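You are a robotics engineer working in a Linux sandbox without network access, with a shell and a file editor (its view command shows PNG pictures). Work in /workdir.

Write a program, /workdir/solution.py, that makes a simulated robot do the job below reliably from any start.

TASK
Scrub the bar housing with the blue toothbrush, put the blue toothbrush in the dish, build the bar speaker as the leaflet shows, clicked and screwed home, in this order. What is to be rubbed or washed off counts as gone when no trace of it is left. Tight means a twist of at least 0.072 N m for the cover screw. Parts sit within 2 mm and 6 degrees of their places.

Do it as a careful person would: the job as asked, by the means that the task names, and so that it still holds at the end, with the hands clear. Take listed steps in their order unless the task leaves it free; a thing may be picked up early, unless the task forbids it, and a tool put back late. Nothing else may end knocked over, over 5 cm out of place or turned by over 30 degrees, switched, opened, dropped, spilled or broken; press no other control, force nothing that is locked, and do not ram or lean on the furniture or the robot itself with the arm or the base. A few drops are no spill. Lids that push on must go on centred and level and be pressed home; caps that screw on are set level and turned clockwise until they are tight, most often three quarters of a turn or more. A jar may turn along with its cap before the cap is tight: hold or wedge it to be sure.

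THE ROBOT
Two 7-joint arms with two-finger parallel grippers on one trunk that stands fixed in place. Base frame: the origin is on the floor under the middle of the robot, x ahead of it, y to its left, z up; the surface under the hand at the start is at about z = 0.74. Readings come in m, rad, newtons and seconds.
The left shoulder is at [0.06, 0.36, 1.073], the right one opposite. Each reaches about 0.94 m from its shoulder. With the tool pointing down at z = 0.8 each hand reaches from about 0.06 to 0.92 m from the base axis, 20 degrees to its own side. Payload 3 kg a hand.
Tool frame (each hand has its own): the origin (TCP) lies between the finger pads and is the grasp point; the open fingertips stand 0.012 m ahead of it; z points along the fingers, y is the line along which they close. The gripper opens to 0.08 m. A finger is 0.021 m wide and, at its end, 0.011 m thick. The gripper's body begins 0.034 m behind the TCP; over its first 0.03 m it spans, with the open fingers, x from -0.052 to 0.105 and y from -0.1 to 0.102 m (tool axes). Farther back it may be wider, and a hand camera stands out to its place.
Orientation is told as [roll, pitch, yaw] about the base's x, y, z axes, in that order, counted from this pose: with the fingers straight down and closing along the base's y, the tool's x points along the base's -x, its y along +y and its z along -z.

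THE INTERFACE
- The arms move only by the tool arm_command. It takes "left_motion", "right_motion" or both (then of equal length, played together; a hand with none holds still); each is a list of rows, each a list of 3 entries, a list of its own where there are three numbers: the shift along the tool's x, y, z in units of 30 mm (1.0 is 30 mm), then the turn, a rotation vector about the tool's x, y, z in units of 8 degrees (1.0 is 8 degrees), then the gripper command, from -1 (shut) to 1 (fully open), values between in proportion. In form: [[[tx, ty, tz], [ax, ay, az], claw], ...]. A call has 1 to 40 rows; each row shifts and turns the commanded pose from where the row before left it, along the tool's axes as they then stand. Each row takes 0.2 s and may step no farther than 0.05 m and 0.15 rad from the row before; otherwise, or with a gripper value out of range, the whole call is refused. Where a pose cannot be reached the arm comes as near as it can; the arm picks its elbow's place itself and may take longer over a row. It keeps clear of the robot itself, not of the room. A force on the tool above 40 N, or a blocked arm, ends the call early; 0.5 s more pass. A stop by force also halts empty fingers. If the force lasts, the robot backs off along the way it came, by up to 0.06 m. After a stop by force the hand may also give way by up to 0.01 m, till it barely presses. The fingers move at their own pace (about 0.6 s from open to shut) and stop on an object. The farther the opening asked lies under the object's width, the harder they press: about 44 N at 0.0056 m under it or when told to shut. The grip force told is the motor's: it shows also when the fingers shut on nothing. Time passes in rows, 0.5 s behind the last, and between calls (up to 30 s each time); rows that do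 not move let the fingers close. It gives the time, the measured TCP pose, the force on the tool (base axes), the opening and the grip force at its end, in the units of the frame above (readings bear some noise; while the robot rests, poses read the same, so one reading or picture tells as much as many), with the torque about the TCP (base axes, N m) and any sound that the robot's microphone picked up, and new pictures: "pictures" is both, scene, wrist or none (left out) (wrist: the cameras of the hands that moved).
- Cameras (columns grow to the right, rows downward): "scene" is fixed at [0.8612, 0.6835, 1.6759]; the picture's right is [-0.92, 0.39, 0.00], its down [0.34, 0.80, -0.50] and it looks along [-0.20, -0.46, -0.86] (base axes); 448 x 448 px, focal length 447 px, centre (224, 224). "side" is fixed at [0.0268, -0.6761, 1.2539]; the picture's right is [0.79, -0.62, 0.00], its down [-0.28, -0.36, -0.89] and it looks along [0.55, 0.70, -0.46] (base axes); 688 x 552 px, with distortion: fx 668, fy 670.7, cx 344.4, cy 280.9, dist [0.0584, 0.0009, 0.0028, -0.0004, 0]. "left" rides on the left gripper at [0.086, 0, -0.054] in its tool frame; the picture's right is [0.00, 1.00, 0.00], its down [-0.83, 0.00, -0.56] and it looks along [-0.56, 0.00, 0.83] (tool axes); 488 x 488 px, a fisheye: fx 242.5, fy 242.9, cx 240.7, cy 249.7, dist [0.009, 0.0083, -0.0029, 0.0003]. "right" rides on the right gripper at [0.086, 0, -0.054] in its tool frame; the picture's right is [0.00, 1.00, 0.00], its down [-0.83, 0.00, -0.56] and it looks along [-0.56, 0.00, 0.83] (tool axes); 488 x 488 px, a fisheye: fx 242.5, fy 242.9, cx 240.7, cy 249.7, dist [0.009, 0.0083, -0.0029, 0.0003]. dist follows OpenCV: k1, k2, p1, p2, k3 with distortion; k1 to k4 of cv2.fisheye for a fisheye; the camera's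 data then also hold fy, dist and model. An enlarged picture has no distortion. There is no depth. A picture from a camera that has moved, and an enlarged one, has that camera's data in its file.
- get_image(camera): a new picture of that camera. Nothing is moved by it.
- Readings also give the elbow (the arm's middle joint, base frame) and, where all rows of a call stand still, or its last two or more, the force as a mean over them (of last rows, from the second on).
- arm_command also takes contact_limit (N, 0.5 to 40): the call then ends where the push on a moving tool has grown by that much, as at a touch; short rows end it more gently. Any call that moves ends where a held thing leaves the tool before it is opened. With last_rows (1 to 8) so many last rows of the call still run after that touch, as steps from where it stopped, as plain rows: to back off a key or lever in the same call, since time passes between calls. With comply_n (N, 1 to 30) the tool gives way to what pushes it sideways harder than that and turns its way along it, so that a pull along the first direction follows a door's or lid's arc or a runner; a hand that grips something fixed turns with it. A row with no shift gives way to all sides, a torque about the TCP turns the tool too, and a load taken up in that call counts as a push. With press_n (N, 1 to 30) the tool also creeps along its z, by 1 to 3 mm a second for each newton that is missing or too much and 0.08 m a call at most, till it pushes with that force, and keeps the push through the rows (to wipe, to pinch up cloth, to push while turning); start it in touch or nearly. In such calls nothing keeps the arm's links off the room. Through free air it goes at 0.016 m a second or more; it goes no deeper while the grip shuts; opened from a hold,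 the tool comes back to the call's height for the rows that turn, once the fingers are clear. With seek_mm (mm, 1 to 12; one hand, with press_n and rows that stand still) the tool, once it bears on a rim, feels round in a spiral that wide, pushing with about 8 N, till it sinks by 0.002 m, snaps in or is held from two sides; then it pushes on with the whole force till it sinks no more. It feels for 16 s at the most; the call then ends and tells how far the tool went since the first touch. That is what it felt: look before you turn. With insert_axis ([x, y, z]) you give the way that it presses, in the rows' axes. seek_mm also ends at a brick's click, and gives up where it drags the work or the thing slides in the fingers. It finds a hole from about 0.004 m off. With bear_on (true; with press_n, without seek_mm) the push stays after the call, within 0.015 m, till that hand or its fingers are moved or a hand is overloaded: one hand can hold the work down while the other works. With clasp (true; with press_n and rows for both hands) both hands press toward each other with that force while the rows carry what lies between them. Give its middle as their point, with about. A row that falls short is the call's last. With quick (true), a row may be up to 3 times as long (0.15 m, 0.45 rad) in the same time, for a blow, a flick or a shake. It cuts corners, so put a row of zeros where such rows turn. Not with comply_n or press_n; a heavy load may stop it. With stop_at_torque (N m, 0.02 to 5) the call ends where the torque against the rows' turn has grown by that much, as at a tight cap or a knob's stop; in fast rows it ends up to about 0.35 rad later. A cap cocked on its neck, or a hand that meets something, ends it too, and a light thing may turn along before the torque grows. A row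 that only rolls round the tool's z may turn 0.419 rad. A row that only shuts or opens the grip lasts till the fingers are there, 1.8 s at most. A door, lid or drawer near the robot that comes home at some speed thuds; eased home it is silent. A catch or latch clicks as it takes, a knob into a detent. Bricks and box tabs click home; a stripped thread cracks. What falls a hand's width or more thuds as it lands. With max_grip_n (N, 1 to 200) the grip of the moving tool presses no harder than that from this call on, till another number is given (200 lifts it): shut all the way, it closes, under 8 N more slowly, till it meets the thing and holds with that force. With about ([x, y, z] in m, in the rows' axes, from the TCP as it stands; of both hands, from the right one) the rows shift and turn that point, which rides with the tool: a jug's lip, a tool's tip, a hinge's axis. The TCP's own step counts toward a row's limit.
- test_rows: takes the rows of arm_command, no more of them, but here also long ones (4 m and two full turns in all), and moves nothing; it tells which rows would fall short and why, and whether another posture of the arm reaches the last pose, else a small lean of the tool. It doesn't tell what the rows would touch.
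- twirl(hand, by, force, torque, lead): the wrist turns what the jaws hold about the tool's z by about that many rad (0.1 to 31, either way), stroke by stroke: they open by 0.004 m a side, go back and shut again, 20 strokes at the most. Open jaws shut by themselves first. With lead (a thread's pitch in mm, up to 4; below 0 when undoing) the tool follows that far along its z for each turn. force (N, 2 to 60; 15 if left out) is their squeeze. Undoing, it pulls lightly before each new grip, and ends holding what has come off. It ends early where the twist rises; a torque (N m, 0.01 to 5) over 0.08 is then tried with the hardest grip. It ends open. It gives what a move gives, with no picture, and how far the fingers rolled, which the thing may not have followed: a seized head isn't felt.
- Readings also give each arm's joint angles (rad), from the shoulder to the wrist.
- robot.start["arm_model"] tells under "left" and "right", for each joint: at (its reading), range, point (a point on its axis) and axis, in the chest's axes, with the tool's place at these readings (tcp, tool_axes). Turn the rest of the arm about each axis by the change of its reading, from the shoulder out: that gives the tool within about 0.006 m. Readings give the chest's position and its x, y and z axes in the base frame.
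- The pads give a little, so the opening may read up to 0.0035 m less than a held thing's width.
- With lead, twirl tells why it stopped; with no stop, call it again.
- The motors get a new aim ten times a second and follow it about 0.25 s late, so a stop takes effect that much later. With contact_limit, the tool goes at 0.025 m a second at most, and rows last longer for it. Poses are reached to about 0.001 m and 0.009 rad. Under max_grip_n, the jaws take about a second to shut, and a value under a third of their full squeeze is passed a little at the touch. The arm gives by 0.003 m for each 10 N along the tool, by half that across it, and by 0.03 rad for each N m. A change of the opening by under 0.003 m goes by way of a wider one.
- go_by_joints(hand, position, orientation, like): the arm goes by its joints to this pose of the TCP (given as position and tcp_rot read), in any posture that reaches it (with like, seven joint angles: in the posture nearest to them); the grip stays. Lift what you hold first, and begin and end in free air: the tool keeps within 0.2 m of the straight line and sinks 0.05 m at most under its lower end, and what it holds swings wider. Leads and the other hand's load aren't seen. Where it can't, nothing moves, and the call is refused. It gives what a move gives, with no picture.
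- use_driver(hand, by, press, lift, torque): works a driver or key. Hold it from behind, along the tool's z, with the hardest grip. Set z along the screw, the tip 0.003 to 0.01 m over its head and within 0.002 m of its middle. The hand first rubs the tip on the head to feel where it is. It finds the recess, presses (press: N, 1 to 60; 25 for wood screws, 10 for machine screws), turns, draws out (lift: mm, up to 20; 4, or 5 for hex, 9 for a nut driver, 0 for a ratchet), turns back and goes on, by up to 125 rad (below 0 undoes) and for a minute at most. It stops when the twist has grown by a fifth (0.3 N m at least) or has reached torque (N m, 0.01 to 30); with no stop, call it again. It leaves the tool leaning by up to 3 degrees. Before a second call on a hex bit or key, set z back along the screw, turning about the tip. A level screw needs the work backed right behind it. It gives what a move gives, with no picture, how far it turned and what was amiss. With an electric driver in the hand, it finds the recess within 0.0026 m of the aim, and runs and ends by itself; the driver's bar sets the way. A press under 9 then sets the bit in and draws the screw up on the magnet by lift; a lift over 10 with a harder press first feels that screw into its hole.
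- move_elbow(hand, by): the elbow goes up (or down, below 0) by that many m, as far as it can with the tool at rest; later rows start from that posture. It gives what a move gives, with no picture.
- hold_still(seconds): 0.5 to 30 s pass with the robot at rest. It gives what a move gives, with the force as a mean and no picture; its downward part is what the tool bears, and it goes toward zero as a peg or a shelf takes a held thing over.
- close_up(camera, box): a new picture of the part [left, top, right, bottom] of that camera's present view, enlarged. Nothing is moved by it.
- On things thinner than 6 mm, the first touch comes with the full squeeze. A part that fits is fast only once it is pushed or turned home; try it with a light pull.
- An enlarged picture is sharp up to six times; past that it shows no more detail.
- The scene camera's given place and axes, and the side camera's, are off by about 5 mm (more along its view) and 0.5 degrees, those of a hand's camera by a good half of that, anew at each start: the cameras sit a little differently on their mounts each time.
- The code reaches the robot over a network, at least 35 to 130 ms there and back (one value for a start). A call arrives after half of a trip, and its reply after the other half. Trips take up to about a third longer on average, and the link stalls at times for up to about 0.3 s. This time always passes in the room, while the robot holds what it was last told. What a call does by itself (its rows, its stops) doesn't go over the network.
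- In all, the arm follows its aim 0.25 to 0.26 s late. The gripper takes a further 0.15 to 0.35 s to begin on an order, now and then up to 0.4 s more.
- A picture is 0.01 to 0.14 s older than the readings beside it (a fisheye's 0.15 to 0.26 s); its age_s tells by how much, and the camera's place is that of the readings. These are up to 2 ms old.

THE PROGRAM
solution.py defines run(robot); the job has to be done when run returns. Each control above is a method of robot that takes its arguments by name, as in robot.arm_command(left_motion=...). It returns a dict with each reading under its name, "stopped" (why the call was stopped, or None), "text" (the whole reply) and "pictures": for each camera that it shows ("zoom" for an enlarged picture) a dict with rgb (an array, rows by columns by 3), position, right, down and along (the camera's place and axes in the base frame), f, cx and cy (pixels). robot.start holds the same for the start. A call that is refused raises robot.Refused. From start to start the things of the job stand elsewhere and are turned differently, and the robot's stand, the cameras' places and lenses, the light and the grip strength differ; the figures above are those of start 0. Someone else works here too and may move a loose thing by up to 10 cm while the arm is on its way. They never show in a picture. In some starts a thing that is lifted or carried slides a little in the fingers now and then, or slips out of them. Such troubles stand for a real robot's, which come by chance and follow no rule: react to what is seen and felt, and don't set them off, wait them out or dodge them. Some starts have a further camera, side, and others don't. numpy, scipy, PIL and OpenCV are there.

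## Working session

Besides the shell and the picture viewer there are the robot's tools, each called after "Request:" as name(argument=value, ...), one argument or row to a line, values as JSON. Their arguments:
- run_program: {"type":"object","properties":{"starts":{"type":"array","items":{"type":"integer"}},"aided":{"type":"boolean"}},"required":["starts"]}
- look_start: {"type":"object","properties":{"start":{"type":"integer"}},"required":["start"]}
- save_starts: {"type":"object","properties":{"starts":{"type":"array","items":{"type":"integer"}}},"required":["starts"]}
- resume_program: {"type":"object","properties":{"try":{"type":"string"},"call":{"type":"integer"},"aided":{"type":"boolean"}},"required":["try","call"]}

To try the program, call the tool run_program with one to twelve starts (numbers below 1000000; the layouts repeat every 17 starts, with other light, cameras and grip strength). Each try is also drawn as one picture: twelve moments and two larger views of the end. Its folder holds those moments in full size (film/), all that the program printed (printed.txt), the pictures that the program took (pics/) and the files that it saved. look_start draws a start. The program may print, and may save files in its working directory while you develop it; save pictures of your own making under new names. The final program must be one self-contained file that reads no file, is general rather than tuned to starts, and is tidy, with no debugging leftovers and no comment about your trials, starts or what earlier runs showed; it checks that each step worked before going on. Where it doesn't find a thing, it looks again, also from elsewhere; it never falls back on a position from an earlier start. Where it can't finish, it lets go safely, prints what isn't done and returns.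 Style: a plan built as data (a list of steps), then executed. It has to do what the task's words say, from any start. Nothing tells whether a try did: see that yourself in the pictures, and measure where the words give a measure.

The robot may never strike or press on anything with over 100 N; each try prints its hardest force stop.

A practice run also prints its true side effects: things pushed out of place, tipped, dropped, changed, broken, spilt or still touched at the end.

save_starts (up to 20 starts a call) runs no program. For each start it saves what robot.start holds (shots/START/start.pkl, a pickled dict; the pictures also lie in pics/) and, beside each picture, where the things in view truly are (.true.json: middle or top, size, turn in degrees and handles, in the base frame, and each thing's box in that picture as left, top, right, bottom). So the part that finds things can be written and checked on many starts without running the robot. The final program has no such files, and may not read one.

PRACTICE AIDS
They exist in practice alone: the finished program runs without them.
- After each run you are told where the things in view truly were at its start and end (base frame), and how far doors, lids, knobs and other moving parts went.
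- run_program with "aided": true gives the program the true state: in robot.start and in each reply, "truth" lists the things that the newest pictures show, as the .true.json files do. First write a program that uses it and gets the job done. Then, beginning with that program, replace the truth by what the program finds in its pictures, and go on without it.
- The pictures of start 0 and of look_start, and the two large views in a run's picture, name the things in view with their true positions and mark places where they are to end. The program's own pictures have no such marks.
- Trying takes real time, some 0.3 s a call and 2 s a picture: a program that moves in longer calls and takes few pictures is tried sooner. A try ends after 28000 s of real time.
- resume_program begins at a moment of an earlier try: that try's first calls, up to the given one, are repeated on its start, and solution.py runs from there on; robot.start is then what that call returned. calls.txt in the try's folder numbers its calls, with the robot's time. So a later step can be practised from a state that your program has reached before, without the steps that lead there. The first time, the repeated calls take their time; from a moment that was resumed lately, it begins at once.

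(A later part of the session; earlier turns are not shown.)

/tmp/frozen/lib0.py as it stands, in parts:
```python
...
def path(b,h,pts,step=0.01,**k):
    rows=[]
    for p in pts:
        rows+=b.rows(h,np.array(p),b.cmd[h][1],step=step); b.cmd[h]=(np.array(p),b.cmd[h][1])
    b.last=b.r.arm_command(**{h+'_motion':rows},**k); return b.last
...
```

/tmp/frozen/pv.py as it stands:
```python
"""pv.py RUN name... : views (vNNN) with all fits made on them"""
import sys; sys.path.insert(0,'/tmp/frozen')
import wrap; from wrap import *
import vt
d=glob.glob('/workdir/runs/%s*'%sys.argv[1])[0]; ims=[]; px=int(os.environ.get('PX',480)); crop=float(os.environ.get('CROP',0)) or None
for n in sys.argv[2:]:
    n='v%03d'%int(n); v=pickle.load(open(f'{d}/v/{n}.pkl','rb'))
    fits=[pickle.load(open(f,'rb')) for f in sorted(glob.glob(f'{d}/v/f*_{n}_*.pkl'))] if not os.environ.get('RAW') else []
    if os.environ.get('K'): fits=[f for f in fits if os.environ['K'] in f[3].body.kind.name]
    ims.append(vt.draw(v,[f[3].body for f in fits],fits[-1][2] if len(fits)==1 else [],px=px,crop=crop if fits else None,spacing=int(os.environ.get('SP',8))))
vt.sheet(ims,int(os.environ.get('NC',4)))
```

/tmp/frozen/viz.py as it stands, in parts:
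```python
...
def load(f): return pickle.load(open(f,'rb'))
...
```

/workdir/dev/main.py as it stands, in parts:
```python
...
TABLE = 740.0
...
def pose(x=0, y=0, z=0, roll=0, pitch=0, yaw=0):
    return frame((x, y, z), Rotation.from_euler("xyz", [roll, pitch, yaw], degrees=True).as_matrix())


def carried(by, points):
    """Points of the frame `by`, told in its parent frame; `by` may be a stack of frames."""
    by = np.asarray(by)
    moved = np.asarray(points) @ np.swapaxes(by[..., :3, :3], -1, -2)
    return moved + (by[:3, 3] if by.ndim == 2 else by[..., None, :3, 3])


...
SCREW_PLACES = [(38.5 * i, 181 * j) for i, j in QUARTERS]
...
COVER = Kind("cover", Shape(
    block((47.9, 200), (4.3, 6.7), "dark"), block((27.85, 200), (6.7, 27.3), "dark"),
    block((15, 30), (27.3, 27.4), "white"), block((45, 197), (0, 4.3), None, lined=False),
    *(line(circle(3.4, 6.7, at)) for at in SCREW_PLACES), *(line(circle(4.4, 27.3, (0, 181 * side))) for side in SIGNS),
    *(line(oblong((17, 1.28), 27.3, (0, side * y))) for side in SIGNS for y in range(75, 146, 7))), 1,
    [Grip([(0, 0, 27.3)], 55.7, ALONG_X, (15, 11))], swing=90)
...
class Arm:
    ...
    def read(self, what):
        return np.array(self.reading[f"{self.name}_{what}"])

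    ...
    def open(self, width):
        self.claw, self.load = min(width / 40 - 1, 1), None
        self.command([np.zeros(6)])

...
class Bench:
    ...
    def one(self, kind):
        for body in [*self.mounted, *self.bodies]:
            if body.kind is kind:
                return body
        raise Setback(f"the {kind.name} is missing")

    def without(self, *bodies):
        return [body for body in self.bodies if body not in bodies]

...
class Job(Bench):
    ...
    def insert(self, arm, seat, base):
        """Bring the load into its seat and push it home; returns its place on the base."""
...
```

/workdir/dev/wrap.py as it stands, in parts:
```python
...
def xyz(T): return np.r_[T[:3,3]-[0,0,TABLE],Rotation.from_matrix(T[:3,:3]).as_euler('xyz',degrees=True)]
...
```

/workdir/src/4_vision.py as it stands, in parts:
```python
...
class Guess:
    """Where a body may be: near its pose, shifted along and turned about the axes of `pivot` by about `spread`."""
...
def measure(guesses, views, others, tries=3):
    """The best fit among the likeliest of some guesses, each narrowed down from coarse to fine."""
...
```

```bash
cd /workdir; cat dev/wrap.py; ls runs | tail -15; cat dev/raw.py dev/pv.py | head -70
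```

```text
"""development wrapper: logs, saves views and fits, pickles the state at each step for resuming"""
import sys,os,time,pickle,glob,traceback
os.environ['OMP_NUM_THREADS']='1'; os.environ['OPENBLAS_NUM_THREADS']='1'
sys.path.insert(0,'/workdir/dev')
import main
from main import *
cv2.setNumThreads(1)
np.set_printoptions(precision=1,suppress=True,linewidth=200)
KINDS={k.name:k for k in vars(main).values() if isinstance(k,Kind)}
def kind_named(n): return KINDS[n]
Kind.__reduce__=lambda k:(kind_named,(k.name,))
def _vs(v):
    d={k:x for k,x in v.__dict__.items() if k not in('tint','slopes','maps','rgb')}; d['rgb']=v.rgb.astype(np.uint8); return d
def _vset(v,d): v.__dict__.update(d); pass
View.__getstate__=_vs; View.__setstate__=_vset
Arm.__getstate__=lambda a:{k:x for k,x in a.__dict__.items() if k not in('robot','reading')}
def xyz(T): return np.r_[T[:3,3]-[0,0,TABLE],Rotation.from_matrix(T[:3,:3]).as_euler('xyz',degrees=True)]
class S: cap=3400; calls=0; t0=time.time(); sim=0; n=0; truth=None; f=None; depth=0; job=None
def log(*a):
    print('%4d %4.0f %4.0f'%(S.calls,S.sim,time.time()-S.t0),*a,file=S.f,flush=True)
class Spy:
    def __init__(s,r): s.r=r; s.start=r.start; s.Refused=r.Refused
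    def __getattr__(s,n):
        def f(**k):
            if time.time()-S.t0>S.cap: raise TimeoutError('cap')
            S.calls+=1; x=getattr(s.r,n)(**k); S.sim=x.get('time_s',S.sim)
            if x.get('truth'): S.truth=x['truth']
            h=k.get('hand') or ('left' if 'left_motion' in k else 'right' if 'right_motion' in k else None)
            extra=[l[:150] for l in x['text'].split('\n') if not l.startswith(('left_','right_','chest','time_s','stops so far')) and 'joints allow' not in l and 'changed by as much' not in l] if n!='close_up' else []
            if h: log('   .',n[:3],h[0],len(k.get(h+'_motion',[])),*['%s=%s'%(a[:5],b) for a,b in k.items() if a in('contact_limit','press_n','seek_mm')],np.array(x[h+'_position'])*1000-[0,0,740],np.degrees(x[h+'_tcp_rot']),'F',np.array(x[h+'_force']),'o%.1f'%(x[h+'_opening']*1000),'q%.0f,%.0f,%.0f'%tuple(np.degrees(x[h+'_joint angles'][:3])),'TOUCH' if 'as much' in (x['stopped'] or '') else '',*extra)
            elif extra: log('   .',n,*extra)
            return x
        return f
def patch(owner,name,after=None,before=None):
    old=getattr(owner,name)
    def new(*a,**k):
        if before: before(*a,**k)
        r=old(*a,**k)
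        if after: after(r,*a,**k)
        return r
    setattr(owner,name,new)
def saved(v,arm,*a,**k):
    S.n+=1; v.name='v%03d'%S.n; v.truth=S.truth; pickle.dump(v,open('v/%s.pkl'%v.name,'wb')); log('  pic',v.name,arm.name)
def fitted(f,guesses,views,others,*a,**k):
    if S.depth: return
    names=[v.name for v in views]
    log('  fit',f.body.kind.name,xyz(f.body.pose),'d',change_between(guesses[0].body.pose,f.body.pose),'e%.2f c%.2f o%.2f n%d'%(f.edges,f.colour,f.odds,f.seen),'' if f.good else 'BAD',*names[-3:])
    pickle.dump(([replace(g,body=replace(g.body,views=())) for g in guesses],names,[replace(b,views=()) for b in others],replace(f,body=replace(f.body,views=()))),open('v/f%04d_%s_%s.pkl'%(S.calls,names[-1] if names else '',f.body.kind.name.replace(' ','_')),'wb'))
def searching(*a,**k): S.depth+=1
def searched(fs,kind,views,area,others,*a,**k):
    S.depth-=1; log('  search',kind.name,*['| %s e%.2f c%.2f q%.2f'%(xyz(f.body.pose),f.edges,f.colour,f.quality) for f in fs[:6]],views[-1].name)
    if fs and len(views)==1: pickle.dump(([],[views[0].name],[replace(b,views=()) for b in others],replace(fs[0],body=replace(fs[0].body,views=()))),open('v/f%04d_%s_%s.pkl'%(S.calls,views[0].name,kind.name.replace(' ','_')),'wb'))
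def grasped(g,arm,body,*a,**k):
    log('  grasp',body.kind.name,arm.name,*(['none'] if g is None else [xyz(raised(g.before@DOWN,TABLE)),'open %.0f cost %.1f'%(g.opening,g.cost)]))
def truth_line(job):
    T={}
    for t in S.truth or []: T.setdefault(t['name'],[]).append(t)
    if 'bar housing' not in T: return
    h=T['bar housing'][0]; H=pose(h['centre'][0]*1000,h['centre'][1]*1000,TABLE,yaw=h['yaw']+90); out=[]
    for n,ts in T.items():
        for t in ts:
            if 'centre' in t and n!='bar housing':
                p=carried(inv(H),np.array(t['centre'])*1000)
                if abs(p[0])<48 and abs(p[1])<200 and n.split()[-1][:4] in job_name(): out.append('%s %s yaw %.0f tilt %s'%(n,p.round(0),t['yaw']+90,t['tilt']))
    if out: log('  truth',*out)
def job_name(): return S.step
def install():
    os.makedirs('v',exist_ok=True); S.f=open('log.txt','w')
    patch(Arm,'picture',saved); patch(main,'measure',fitted); patch(main,'search',searched,searching); patch(main,'best_grasp',grasped)
    patch(Bench,'calibrate',lambda r,b,arm:log('  calib',arm.name,np.round(change_between(np.eye(4),inv(MOUNT)@arm.eye.mount),2).tolist(),xyz(b.mounted[0].pose)))
    patch(Job,'dirt',lambda r,*a:log('  dirt',len(r),*([r.min(0),r.max(0)] if len(r) else [])))
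    patch(Job,'sits',lambda r,j,arm,part,base,place,*a:log('  sits',r,change_between(base.pose@place,part.pose),'clicked',arm.clicked))
    patch(Setback,'__init__',lambda r,e,*a:log('SETBACK',*a))
def run(robot,state=None,first=0,last=999,steps=None,go_on=False,cap=3400):
    S.cap=cap
    install(); spy=Spy(robot); main.print=lambda *a:None
    if state:
        job,first,S.calls,S.n=pickle.load(open(state,'rb')); r=spy.hold_still(seconds=.5)
        for a in (job.left,job.right): a.robot,a.reading=spy,r; a.aim=a.tool
        for f in glob.glob(os.path.dirname(state)+'/v/v*.pkl'):
            if int(f[-7:-4])<=S.n: os.symlink(os.path.realpath(f),'v/'+os.path.basename(f))
    else: job=Job(spy)
    S.job=job; fails=0
    for number,step in enumerate(PLAN):
        if number<first or number>last or (steps and number not in steps): continue
        pickle.dump((job,number,S.calls,S.n),open('s%02d.pkl'%number,'wb')); log('STEP',number,step[0])
        S.step=step[0]
        try: ok=carry_out(job,*step); truth_line(job)
        except TimeoutError: print('time cap at',number); break
        except Exception: log(traceback.format_exc()); print(traceback.format_exc()[-600:]); ok=False
        if not ok:
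            print('FAILED at',number,step[0])
            if number==0 or not go_on or (number>=23 and number<27 and fails): break
            fails+=number>=23
            if number<23 and (job.left.load or job.right.load) and not carry_out(job,*PLAN[-1]): break
    else: pickle.dump((job,min(last+1,number+1),S.calls,S.n),open('s%02d.pkl'%min(last+1,number+1),'wb'))
    print('calls',S.calls,'sim',S.sim,'real %.0f'%(time.time()-S.t0))
066_start25
066_start26
066_start29
066_start30
066_start31
066_start45
067_start20
067_start23
067_start24
067_start25
067_start26
067_start29
067_start30
067_start31
067_start45
import sys; sys.path.insert(0,'/workdir/dev')
import wrap,pickle,numpy as np,cv2,glob
ims=[]; d=glob.glob(f'/workdir/runs/{sys.argv[1]}*')[0]
for n in sys.argv[2:]:
    v=pickle.load(open(f'{d}/v/v{int(n):03d}.pkl','rb')); im=v.rgb.astype(np.uint8)
    ims.append(cv2.resize(im,(400,400),interpolation=cv2.INTER_AREA))
ims+=[ims[0]*0]*(-len(ims)%3)
cv2.imwrite('/tmp/a.png',np.vstack([np.hstack(ims[k:k+3]) for k in range(0,len(ims),3)])[...,::-1])
"""pv.py RUN name... : views (vNNN) with all fits made on them"""
import sys; sys.path.insert(0,'/workdir/dev')
import wrap; from wrap import *
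import vt
d=glob.glob('/workdir/runs/%s*'%sys.argv[1])[0]; ims=[]; px=int(os.environ.get('PX',480)); crop=float(os.environ.get('CROP',0)) or None
for n in sys.argv[2:]:
    n='v%03d'%int(n); v=pickle.load(open(f'{d}/v/{n}.pkl','rb'))
    fits=[pickle.load(open(f,'rb')) for f in sorted(glob.glob(f'{d}/v/f*_{n}_*.pkl'))] if not os.environ.get('RAW') else []
    if os.environ.get('K'): fits=[f for f in fits if os.environ['K'] in f[3].body.kind.name]
    ims.append(vt.draw(v,[f[3].body for f in fits],fits[-1][2] if len(fits)==1 else [],px=px,crop=crop if fits else None,spacing=int(os.environ.get('SP',8))))
vt.sheet(ims,int(os.environ.get('NC',4)))
```

```bash
cd /workdir; grep -n "STEP" runs/067_start24/log.txt; awk '/STEP 23/{f=1} f' runs/067_start24/log.txt | grep -v "hol r\|pic v\| \. arm . 1 \|hol l" | grep "use\|fit\|SETB\|STEP\|sits" | cut -c1-330
```

```text
1:   0    0    0 STEP 0 look around
80:  64  142  642 STEP 16 fit the cover
116: 100  226  746 STEP 19 fit the screw
147: 129  277  815 STEP 20 fit the screw
181: 161  331  889 STEP 21 fit the screw
211: 189  382  951 STEP 22 fit the screw
242: 218  431 1012 STEP 23 tighten a cover screw
276: 250  513 1133 STEP 24 tighten a cover screw
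296: 268  579 1253 STEP 25 tighten a cover screw
314: 284  630 1322 STEP 26 tighten a cover screw
 218  431 1012 STEP 23 tighten a cover screw
 225  447 1027   fit tool block [ 719.3 -265.3    0.    -0.     0.    -0.1] d [-0.4 -0.4  0.  -0.   0.   0. ] e0.50 c0.97 o1.00 n1745  v049 v050
 225  447 1028   fit electric driver [ 719.4 -222.8    6.1   -0.1   -0.3    0. ] d [ 0.1  0.4  0.1 -0.1 -0.4  0.1] e0.70 c0.82 o1.00 n1870  v049 v050
 230  455 1038   fit electric driver [ 719.9 -222.4    6.2   -0.    -0.4    0.3] d [ 0.5  0.5  0.1  0.1 -0.1  0.3] e0.73 c0.76 o0.88 n3121  v049 v050 v051
 240  470 1060   fit electric driver [ 475.  -110.7   55.3    0.1   -0.4    0.1] d [ 0.2  0.7  0.4  0.1 -0.1  0.1] e0.71 c0.61 o1.00 n2937  v052 v053
 240  470 1060   fit screw [ 474.6 -110.3   32.9   -0.4    0.2  -15.3] d [ 0.6  0.8  0.  -0.4  0.  -0. ] e0.68 c0.77 o1.00 n286  v052
 243  504 1114    . use r 0 [ 473.3 -109.6  231.1] [-0.5  0.1 90.4] F [-0.6  0.4 -2.5] o41.9 q14,-3,17  stopped: the force on the tool passed its limit at 40 N (the readings are from after the stop); the commanded pose is now the measured one turned: 0.0
 250  513 1132   fit cover [513.6  70.4  31.2   0.1  -0.   -0.3] d [ 0.3 -0.   0.  -0.  -0.   0. ] e0.57 c0.94 o1.00 n4242  v054 v055
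 250  513 1133   fit screw [ 474.8 -110.2   28.     0.1    0.1   -0.3] d [ 0.7  0.3 -0.   0.   0.1 -0. ] e0.66 c0.83 o1.00 n645  v054 v055
 250  513 1133   sits True [ 0.7  0.3 -0.   0.   0.1 -0. ] clicked False
 250  513 1133 STEP 24 tighten a cover screw
 256  522 1150   fit electric driver [475.7 250.7  55.8  -0.2   0.2  45.3] d [ 0.2 -0.3  1.1 -0.2 -0.1  0.1] e0.73 c0.57 o1.00 n3014  v056 v057
 256  522 1150   fit screw [476.3 252.1  33.3   0.   -0.4 134.7] d [ 0.9  0.4 -0.   0.   0.4 -0. ] e0.72 c0.78 o1.00 n282  v056
 259  567 1232    . use r 0 [475.5 251.4 226.3] [  0.6   0.2 135.1] F [ 0.3 -0.3 -2.3] o41.9 q37,44,27  stopped: the force on the tool passed its limit at 40 N (the readings are from after the stop); the commanded pose is now the measured one turned: 0.0
 268  579 1253   fit cover [513.   67.7  31.2   0.1  -0.   -0.2] d [-0.6 -2.6 -0.  -0.  -0.   0.2] e0.62 c0.81 o1.00 n3777  v058 v059
 268  579 1253   fit screw [475.1 249.6  28.   -0.1   0.   -0.2] d [ 0.2  0.7 -0.4 -0.1  0.   0. ] e0.62 c0.88 o1.00 n575  v058 v059
 268  579 1253   sits True [ 0.2  0.7 -0.4 -0.1  0.   0. ] clicked False
 268  579 1253 STEP 25 tighten a cover screw
 274  589 1267   fit electric driver [ 549.7 -114.6   58.8   -0.2    0.3   -0.4] d [-0.4 -0.5  4.3 -0.2  0.1 -0.3] e0.73 c0.53 o1.00 n3009  v060 v061
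 274  589 1268   fit screw [ 551.8 -112.8   33.2   -0.3    0.1  -45.2] d [ 0.7  0.5  0.  -0.2  0.4 -0. ] e0.71 c0.81 o1.00 n302  v060
 277  621 1307    . use r 0 [ 550.6 -114.3  225.2] [-0.4 -0.7 90.4] F [ 0.   0.  -3.8] o41.9 q34,8,-8  stopped: the force on the tool passed its limit at 40 N (the readings are from after the stop); the commanded pose is now the measured one turned: 0.0
 284  630 1322   fit cover [514.7  67.1  31.2   0.1  -0.   -0.4] d [ 1.8 -0.6  0.  -0.  -0.  -0.2] e0.35 c0.86 o1.00 n4395  v062 v063
 284  630 1322   fit screw [ 552.3 -113.3   28.    -0.     0.    -0.4] d [ 0.2  0.8 -0.1 -0.1  0.   0. ] e0.38 c0.85 o1.00 n645  v062 v063
 284  630 1322   sits True [ 0.2  0.8 -0.1 -0.1  0.   0. ] clicked False
 284  630 1322 STEP 26 tighten a cover screw
 290  638 1335   fit electric driver [553.7 247.7  55.4  -0.2  -0.    0.2] d [-0.1 -0.1 -0.  -0.   0.   0. ] e0.73 c0.55 o1.00 n2975  v064 v065
 290  638 1335   fit screw [555.  248.7  33.5   0.3   0.1  89.6] d [ 0.5  0.3  0.  -0.2  0.3 -0. ] e0.64 c0.74 o1.00 n268  v064
 293  673 1381    . use r 0 [553.6 245.9 225.7] [-0.3 -0.9 90.4] F [ 0.  -0.3 -4.3] o41.9 q50,52,2  turned: 0.0 stopped: the bit climbs out: the screw is home, or wants a harder push
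 300  682 1399   fit cover [513.   67.3  31.2   0.1  -0.   -0.8] d [-1.8  0.2  0.   0.  -0.  -0.4] e0.41 c0.89 o1.00 n4190  v066 v067
 300  682 1399   fit screw [554.2 249.7  37.1   2.3  -2.5  -0.8] d [ 0.4  1.9  8.7  2.2 -2.6 -0. ] e0.60 c0.74 o0.80 n630  v066 v067
 307  696 1421   fit cover [509.8  69.8  31.2   0.1  -0.   -0.7] d [-3.1  2.5  0.   0.  -0.   0.1] e0.30 c0.94 o1.00 n3732 BAD v068 v069
 307  696 1421   fit screw [552.9 249.4  36.9  -1.4   1.1  -0.8] d [-0.9  1.5  8.5 -1.5  1.1  0. ] e0.51 c0.73 o0.80 n635  v068 v069
 307  696 1421   sits False [-0.9  1.5  8.5 -1.5  1.1  0. ] clicked False
 307  696 1421 SETBACK the screw is not home
 313  703 1435   fit electric driver [554.3 251.2  60.3  -0.2   0.2 134.9] d [-0.3  1.1  0.4  0.2  0.2  0.1] e0.77 c0.58 o1.00 n2980  v070 v071
 313  703 1435   fit screw [551.7 247.7  36.9  -1.    0.8  -0.8] d [-1.2 -1.6  0.   0.4 -0.3  0. ] e0.60 c0.76 o1.00 n232  v070
 316  727 1471    . use r 0 [552.8 249.4 236.7] [   0.5   -0.7 -134.3] F [ 0.1 -0.3 -2.4] o41.9 q47,55,9  stopped: the force on the tool passed its limit at 40 N (the readings are from after the stop); the commanded pose is now the measured one turned: 0.0
 323  742 1497   fit cover [512.9  69.8  31.2   0.1  -0.   -0.3] d [-0.1  2.4  0.   0.  -0.   0.4] e0.45 c0.94 o1.00 n3748  v072 v073
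 323  742 1498   fit screw [553.3 248.4  36.2   0.7  -3.9  -0.4] d [ 0.9 -2.2  7.7  0.6 -3.9 -0. ] e0.62 c0.72 o0.80 n640  v072 v073
 329  755 1517   fit cover [512.5  70.   31.2   0.1  -0.   -0.6] d [-0.3  0.2  0.   0.  -0.  -0.2] e0.37 c0.88 o1.00 n3964  v074 v075
 329  755 1518   fit screw [554.4 253.3  28.7  -0.   -0.   -0.6] d [ 1.5  2.7  0.2 -0.1  0.   0. ] e0.41 c0.81 o1.00 n605  v074 v075
 329  755 1518   sits False [ 1.5  2.7  0.2 -0.1  0.   0. ] clicked False
 329  755 1518 SETBACK the screw is not home
 335  762 1539   fit electric driver [553.8 253.7  49.5   0.   -0.1  45.3] d [-0.4 -0.3 -0.5 -0.2 -0.   0.1] e0.71 c0.57 o1.00 n2941  v076 v077
 335  762 1539   fit screw [552.4 251.1  28.7   0.9  -0.9  -0.6] d [-1.9 -2.3  0.   0.9 -0.9 -0. ] e0.28 c0.47 o1.00 n359 BAD v076
 338  844 1729    . use r 0 [552.1 255.4 196. ] [  0.2  -0.8 135.4] F [ 0.8 -0.1 -3.4] o41.9 q51,57,1  turned: 0.0 stopped: it turns freely and follows no thread
 345  854 1753   fit cover [514.7  70.   31.2   0.1  -0.   -0.4] d [ 2.2  0.  -0.  -0.  -0.   0.2] e0.23 c0.76 o1.00 n4169 BAD v078 v079
 345  854 1754   fit screw [552.8 249.1  28.4   0.2  -0.   -0.6] d [ 0.  -1.5 -0.   0.1 -0.   0. ] e0.08 c0.60 o1.00 n535 BAD v078 v079
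 351  866 1779   fit cover [510.7  70.3  31.2   0.1  -0.   -0.6] d [-1.8  0.3  0.  -0.  -0.   0. ] e0.24 c0.86 o1.00 n3816 BAD v080 v081
 351  866 1779   fit screw [552.6 249.4  28.3   0.2  -0.   -0.6] d [-0.2 -1.2 -0.1  0.1 -0.   0. ] e0.09 c0.53 o1.00 n600 BAD v080 v081
 351  866 1779   sits False [0. 0. 0. 0. 0. 0.] clicked False
 351  866 1779 SETBACK the screw is not home
 357  873 1797   fit electric driver [550.4 250.8  51.    0.4  -0.2  89.9] d [-0.6  0.6  0.2  0.2  0.3  0.1] e0.75 c0.58 o1.00 n2887  v082 v083
 357  873 1797   fit screw [552.8 249.8  28.4   0.4  -0.   -0.6] d [-0.  -0.8  0.   0.4 -0.  -0. ] e0.07 c0.13 o1.00 n359 BAD v082
 360  903 1860    . use r 0 [550.3 251.  196.1] [  0.2  -0.5 179.7] F [ 0.3  0.5 -3.2] o41.9 q46,56,9  turned: 0.0 stopped: it turns freely and follows no thread
 367  917 1893   fit cover [514.3  70.4  31.2   0.1  -0.   -0.6] d [ 1.8  0.4  0.   0.   0.  -0.1] e0.26 c0.82 o1.00 n3738 BAD v084 v085
 367  917 1893   fit screw [561.1 244.4  32.9   0.8   1.8  -0.6] d [ 8.2 -6.2  4.4  0.8  1.8  0. ] e0.21 c0.51 o0.80 n600 BAD v084 v085
 373  928 1919   fit cover [513.2  70.1  31.2   0.1  -0.   -0.9] d [ 0.7  0.1  0.   0.  -0.  -0.3] e0.26 c0.82 o1.00 n4011 BAD v086 v087
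 373  928 1919   fit screw [560.3 244.6  32.8   2.1   3.   -0.5] d [ 7.5 -6.   4.4  2.1  3.  -0. ] e0.21 c0.64 o0.80 n620 BAD v086 v087
 373  928 1919   sits False [0. 0. 0. 0. 0. 0.] clicked False
 373  928 1919 SETBACK the screw is not home
 379  936 1937   fit electric driver [553.2 252.   50.3  -0.    0.1  45.3] d [-0.6  0.1 -0.3 -0.   0.1 -0.1] e0.72 c0.57 o1.00 n2947  v088 v089
 379  936 1937   fit screw [552.8 250.8  28.4  -0.1   0.   -0.6] d [ 0.   0.2  0.  -0.1  0.   0. ] e0.09 c0.04 o1.00 n318 BAD v088
 382 1011 2077    . use r 0 [555.6 253.6 197.7] [  0.2   0.  135.2] F [-0.7  0.2 -3.4] o41.9 q48,57,7  turned: 0.0 stopped: the bit has found no recess
 383 1012 2079 SETBACK the bit has not found the screw's recess
 389 1020 2097   fit electric driver [553.2 250.3  49.9  -0.   -0.1  45.4] d [-0.3 -0.3  0.  -0.1  0.1  0.2] e0.73 c0.56 o1.00 n2973  v090 v091
 389 1020 2097   fit screw [552.9 250.2  28.4   0.4   0.   -0.6] d [ 0.1 -0.5 -0.   0.3  0.  -0. ] e0.07 c0.03 o1.00 n314 BAD v090
 392 1094 2235    . use r 0 [554.4 252.1 197.8] [  0.    0.  134.7] F [ 0.3  0.2 -2.8] o41.9 q47,56,8  turned: 0.0 stopped: the bit has found no recess
```

```bash
cd /workdir; ls runs/067_start24 runs/067_start24/film; grep -n "use_driver" runs/067_start24/calls.txt | cut -c1-400; grep -h "\. use" runs/0[4-6]*/log.txt | cut -c1-20,100-420 | tail -70 | cut -c1-260
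```

```text
runs/067_start24:
calls.txt
film
film.png
log.txt
pics
printed.txt
s00.pkl
s16.pkl
s19.pkl
s20.pkl
s21.pkl
s22.pkl
s23.pkl
s24.pkl
s25.pkl
s26.pkl
solution.py
v

runs/067_start24/film:
00_0s.png
01_31s.png
02_56s.png
03_90s.png
04_132s.png
05_197s.png
06_260s.png
07_324s.png
08_408s.png
09_567s.png
10_843s.png
11_1094s.png
243:243 504.1 s use_driver
259:259 567.4 s use_driver
277:277 621.1 s use_driver
293:293 672.9 s use_driver
316:316 726.8 s use_driver
338:338 843.5 s use_driver
360:360 902.8 s use_driver
382:382 1011.4 s use_driver
392:392 1094.1 s use_driver
 290  635  943    . ed: the force on the tool passed its limit at 40 N (the readings are from after the stop); the commanded pose is now the measured one turned: 0.0
 304  674 1004    . ed: the force on the tool passed its limit at 40 N (the readings are from after the stop); the commanded pose is now the measured one turned: 0.0
 318  712 1067    . ed: the force on the tool passed its limit at 40 N (the readings are from after the stop); the commanded pose is now the measured one turned: 0.0
 332  750 1135    . ed: the force on the tool passed its limit at 40 N (the readings are from after the stop); the commanded pose is now the measured one turned: 0.0
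 346  790 1201    . ed: the force on the tool passed its limit at 40 N (the readings are from after the stop); the commanded pose is now the measured one turned: 0.0
 335  766 1913    . 0.0 stopped: it turns freely and follows no thread
 352  817 2001    . d: 0.0 stopped: it turns freely and follows no thread
 366  860 2073    . d: 0.0 stopped: it turns freely and follows no thread
 465  930 1527    . ed: the force on the tool passed its limit at 40 N (the readings are from after the stop); the commanded pose is now the measured one turned: 0.0
 479  970 1637    . ed: the force on the tool passed its limit at 40 N (the readings are from after the stop); the commanded pose is now the measured one turned: 0.0
 493 1019 1764    . ed: the force on the tool passed its limit at 40 N (the readings are from after the stop); the commanded pose is now the measured one turned: 0.0
 507 1073 1876    . ed: the force on the tool passed its limit at 40 N (the readings are from after the stop); the commanded pose is now the measured one turned: 0.0
 521 1110 1942    . ed: the force on the tool passed its limit at 40 N (the readings are from after the stop); the commanded pose is now the measured one turned: 0.0
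 830 1745 2622    . -4,28  turned: 0.0 stopped: the bit climbs out: the screw is home, or wants a harder push
 844 1793 2720    . ,35  stopped: the force on the tool passed its limit at 40 N (the readings are from after the stop); the commanded pose is now the measured one turned: 0.0
 858 1844 2814    . 7,24  turned: 0.0 stopped: the bit climbs out: the screw is home, or wants a harder push
 872 1890 2892    . ,31  stopped: the force on the tool passed its limit at 40 N (the readings are from after the stop); the commanded pose is now the measured one turned: 0.0
2649 6318 9087    . ,15  stopped: the force on the tool passed its limit at 40 N (the readings are from after the stop); the commanded pose is now the measured one turned: 0.0
2663 6408 9358    . ,27  turned: 0.0 stopped: the bit has found no recess
2683 6519 9708    . ,51,33  turned: 0.0 stopped: the bit has found no recess
2703 6633 10035    .  turned: 0.0 stopped: the bit has found no recess
2723 6761 10416    .9,49,29  turned: 0.0 stopped: the bit has found no recess
2743 6870 10813    .9,29  turned: 0.0 stopped: the bit has found no recess
2757 6967 11090    .4,9,15  turned: 0.0 stopped: the bit has found no recess
2777 7073 11407    .7,7,1  turned: 0.0 stopped: the bit has found no recess
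2791 7149 11635    .0  stopped: the force on the tool passed its limit at 40 N (the readings are from after the stop); the commanded pose is now the measured one turned: 0.0
2811 7255 11961    .6,60,33  turned: 0.0 stopped: the bit has found no recess
2831 7371 12191    .1,21  turned: 0.0 stopped: the bit has found no recess
2851 7431 12393    .8,58,27  turned: 0.0 stopped: the bit climbs out: the screw is home, or wants a harder push
2871 7494 12558    .  turned: 0.0 stopped: the bit climbs out: the screw is home, or wants a harder push
 858 1720 2694    . ,-18,10  stopped: the force on the tool passed its limit at 40 N (the readings are from after the stop); the commanded pose is now the measured one turned: 0.0
 872 1811 2874    . ,24  turned: 0.0 stopped: the bit has found no recess
 892 1912 3110    . ,37,44  turned: 0.0 stopped: the bit has found no recess
 912 1983 3226    .   stopped: the force on the tool passed its limit at 40 N (the readings are from after the stop); the commanded pose is now the measured one turned: 0.0
 926 2081 3437    . ,-5,38  turned: 0.0 stopped: the bit has found no recess
 946 2188 3674    . 117  turned: 0.0 stopped: the bit has found no recess
 966 2248 3775    . 123  stopped: the force on the tool passed its limit at 40 N (the readings are from after the stop); the commanded pose is now the measured one turned: 0.0
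 132  395  895    . 2  turned: 0.0 stopped: the bit has found no recess
 143  407  910    . 2  turned: 0.0 stopped: the bit has found no recess
 178  460  237    . -6  turned: 0.0 stopped: the bit has found no recess
 144  404  165    . -1  turned: 0.0 stopped: the bit has found no recess
 158  452  248    . ,7  turned: 0.0 stopped: the driver has come to a stand: the screw is home, or wants a harder push
 243  504 1114    . ,17  stopped: the force on the tool passed its limit at 40 N (the readings are from after the stop); the commanded pose is now the measured one turned: 0.0
 259  567 1232    . ,27  stopped: the force on the tool passed its limit at 40 N (the readings are from after the stop); the commanded pose is now the measured one turned: 0.0
 277  621 1307    . -8  stopped: the force on the tool passed its limit at 40 N (the readings are from after the stop); the commanded pose is now the measured one turned: 0.0
 293  673 1381    .  turned: 0.0 stopped: the bit climbs out: the screw is home, or wants a harder push
 316  727 1471    . ,55,9  stopped: the force on the tool passed its limit at 40 N (the readings are from after the stop); the commanded pose is now the measured one turned: 0.0
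 338  844 1729    . ,1  turned: 0.0 stopped: it turns freely and follows no thread
 360  903 1860    . ,9  turned: 0.0 stopped: it turns freely and follows no thread
 382 1011 2077    . ,7  turned: 0.0 stopped: the bit has found no recess
 392 1094 2235    . ,8  turned: 0.0 stopped: the bit has found no recess
```

```bash
cd /workdir; python3 dev/raw.py 067_start24 58 59 62 63 66 67
```

```text
(no output)
```

View /tmp/a.png

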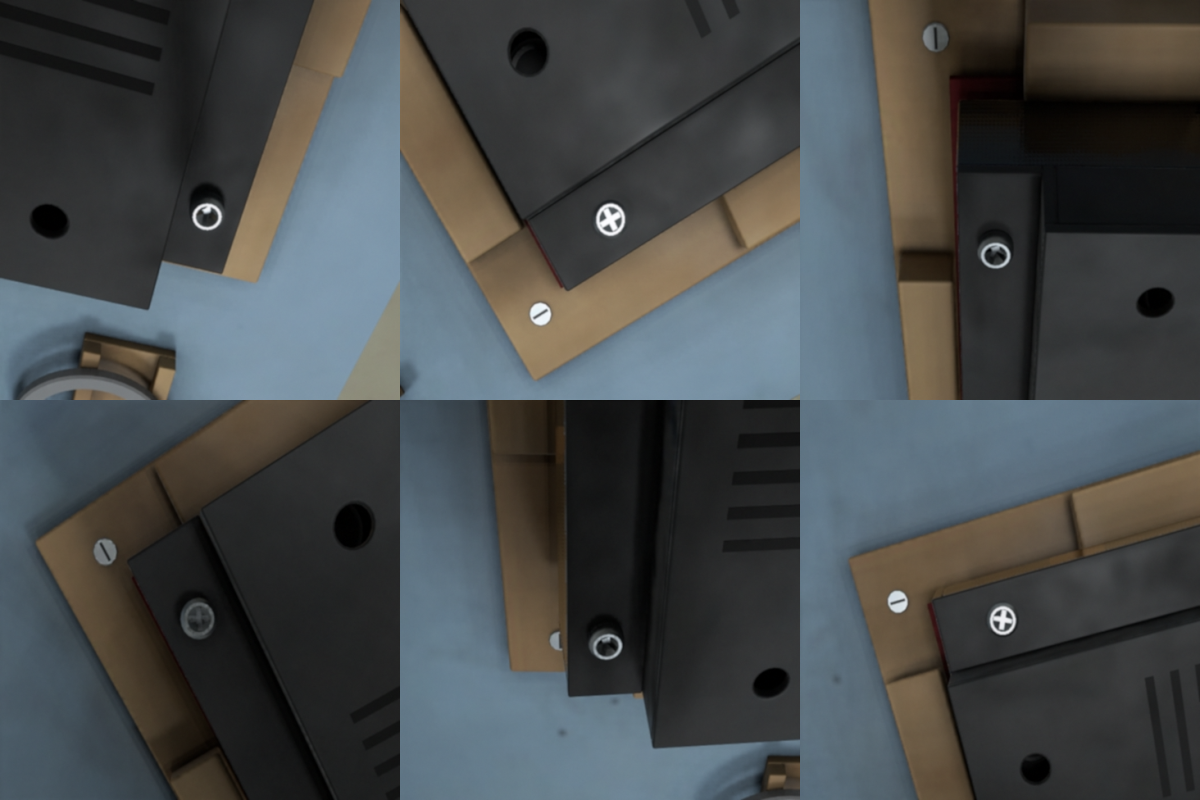

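```bash
cd /workdir; cat > /tmp/c1.py <<'E'
import sys; sys.path.insert(0,'/workdir/dev')
import wrap; from wrap import *
d='/workdir/runs/067_start24'
job=pickle.load(open(d+'/s23.pkl','rb'))[0]
V=lambda n:pickle.load(open(f'{d}/v/v{n:03d}.pkl','rb'))
cover=job.one(COVER); print(xyz(cover.pose))
for ns in [(54,55),(58,59),(62,63),(64,),(66,67),(62,63,64),(68,69),(72,73)]:
    vs=[V(n) for n in ns]
    gs=[Guess(replace(cover,pose=cover.pose@pose(z=z,pitch=p)),(2,2,2,0.6,2,0.4)) for z in (0,4,8) for p in (0,-5,5)]
    f=measure(gs,vs,job.without(cover),9)
    print(ns,xyz(f.body.pose),'e%.2f'%f.edges, 'corner z',np.array([carried(f.body.pose,(*p,0))[2]-TABLE for p in SCREW_PLACES]))
E
sed -n 1,444p src/4_vision.py | grep -n "^def \|^class " ; OMP_NUM_THREADS=1 python3 - <<'E'
exec(open('/tmp/c1.py').read().replace("import wrap; from wrap import *","import wrap; from wrap import *"))
E
```

```text
4:def sample(image, pixels):
11:def blurred(image, sigma):
15:def tints(rgb):
21:def likeness(tint, colour):
28:def mat_tint(rgb):
40:class Eye:
46:class View:
156:def doubled(directions):
162:class Guess:
180:class Fit:
197:def scan(guess, views, others, centre=np.zeros(6), share=2.0, count=500):
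218:def refine(guess, views, others, change=np.zeros(6), window=1.0, eye=None):
246:def edge_equations(view, body, pivot, points, directions, lengths, window):
260:def measure(guesses, views, others, tries=3):
275:def fit_mount(body, views, others):
293:def mosaic(views, colours, grid, height, others, floor=TABLE):
316:def warped(image, to_image, grid):
320:def resting(kind, rest):
326:def spins(kind, rest):
331:def sightings(kind, views, area, others, floor, count):
373:def ways_to_lie(body, floor, loose, turn):
388:def other_rests(body, floor):
397:def levelled(start, axis):
403:def best_views(views, body, others, count=3):
411:def search(kind, views, floors, others, count=1):
438:def mat_area(views, area):
[513.2  70.4  31.2   0.1  -0.   -0.3]
(54, 55) [514.   70.6  32.3   0.5   0.7  -0.3] e0.61 corner z [31.2 34.3 30.3 33.3]
(58, 59) [513.   68.5  29.9   0.1   0.2  -0.1] e0.73 corner z [29.7 30.2 29.5 30. ]
(62, 63) [514.8  67.2  38.3  -1.6  -0.3  -0.5] e0.62 corner z [43.1 33.1 43.6 33.6]
(64,) [514.7  67.6  35.7  -1.3   1.9  -0.6] e0.68 corner z [41.2 32.8 38.6 30.2]
(66, 67) [513.8  67.5  40.   -1.1  -7.4  -0.7] e0.67 corner z [38.6 31.5 48.6 41.5]
(62, 63, 64) [514.9  67.1  37.5  -1.8  -0.2  -0.6] e0.65 corner z [43.1 31.7 43.3 32. ]
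(68, 69) [513.4  67.9  39.4  -1.1  -7.8  -0.8] e0.66 corner z [37.7 30.7 48.1 41.1]
(72, 73) [512.9  66.6  38.9  -1.1  -6.4  -0.6] e0.71 corner z [38.  31.2 46.6 39.8]
```

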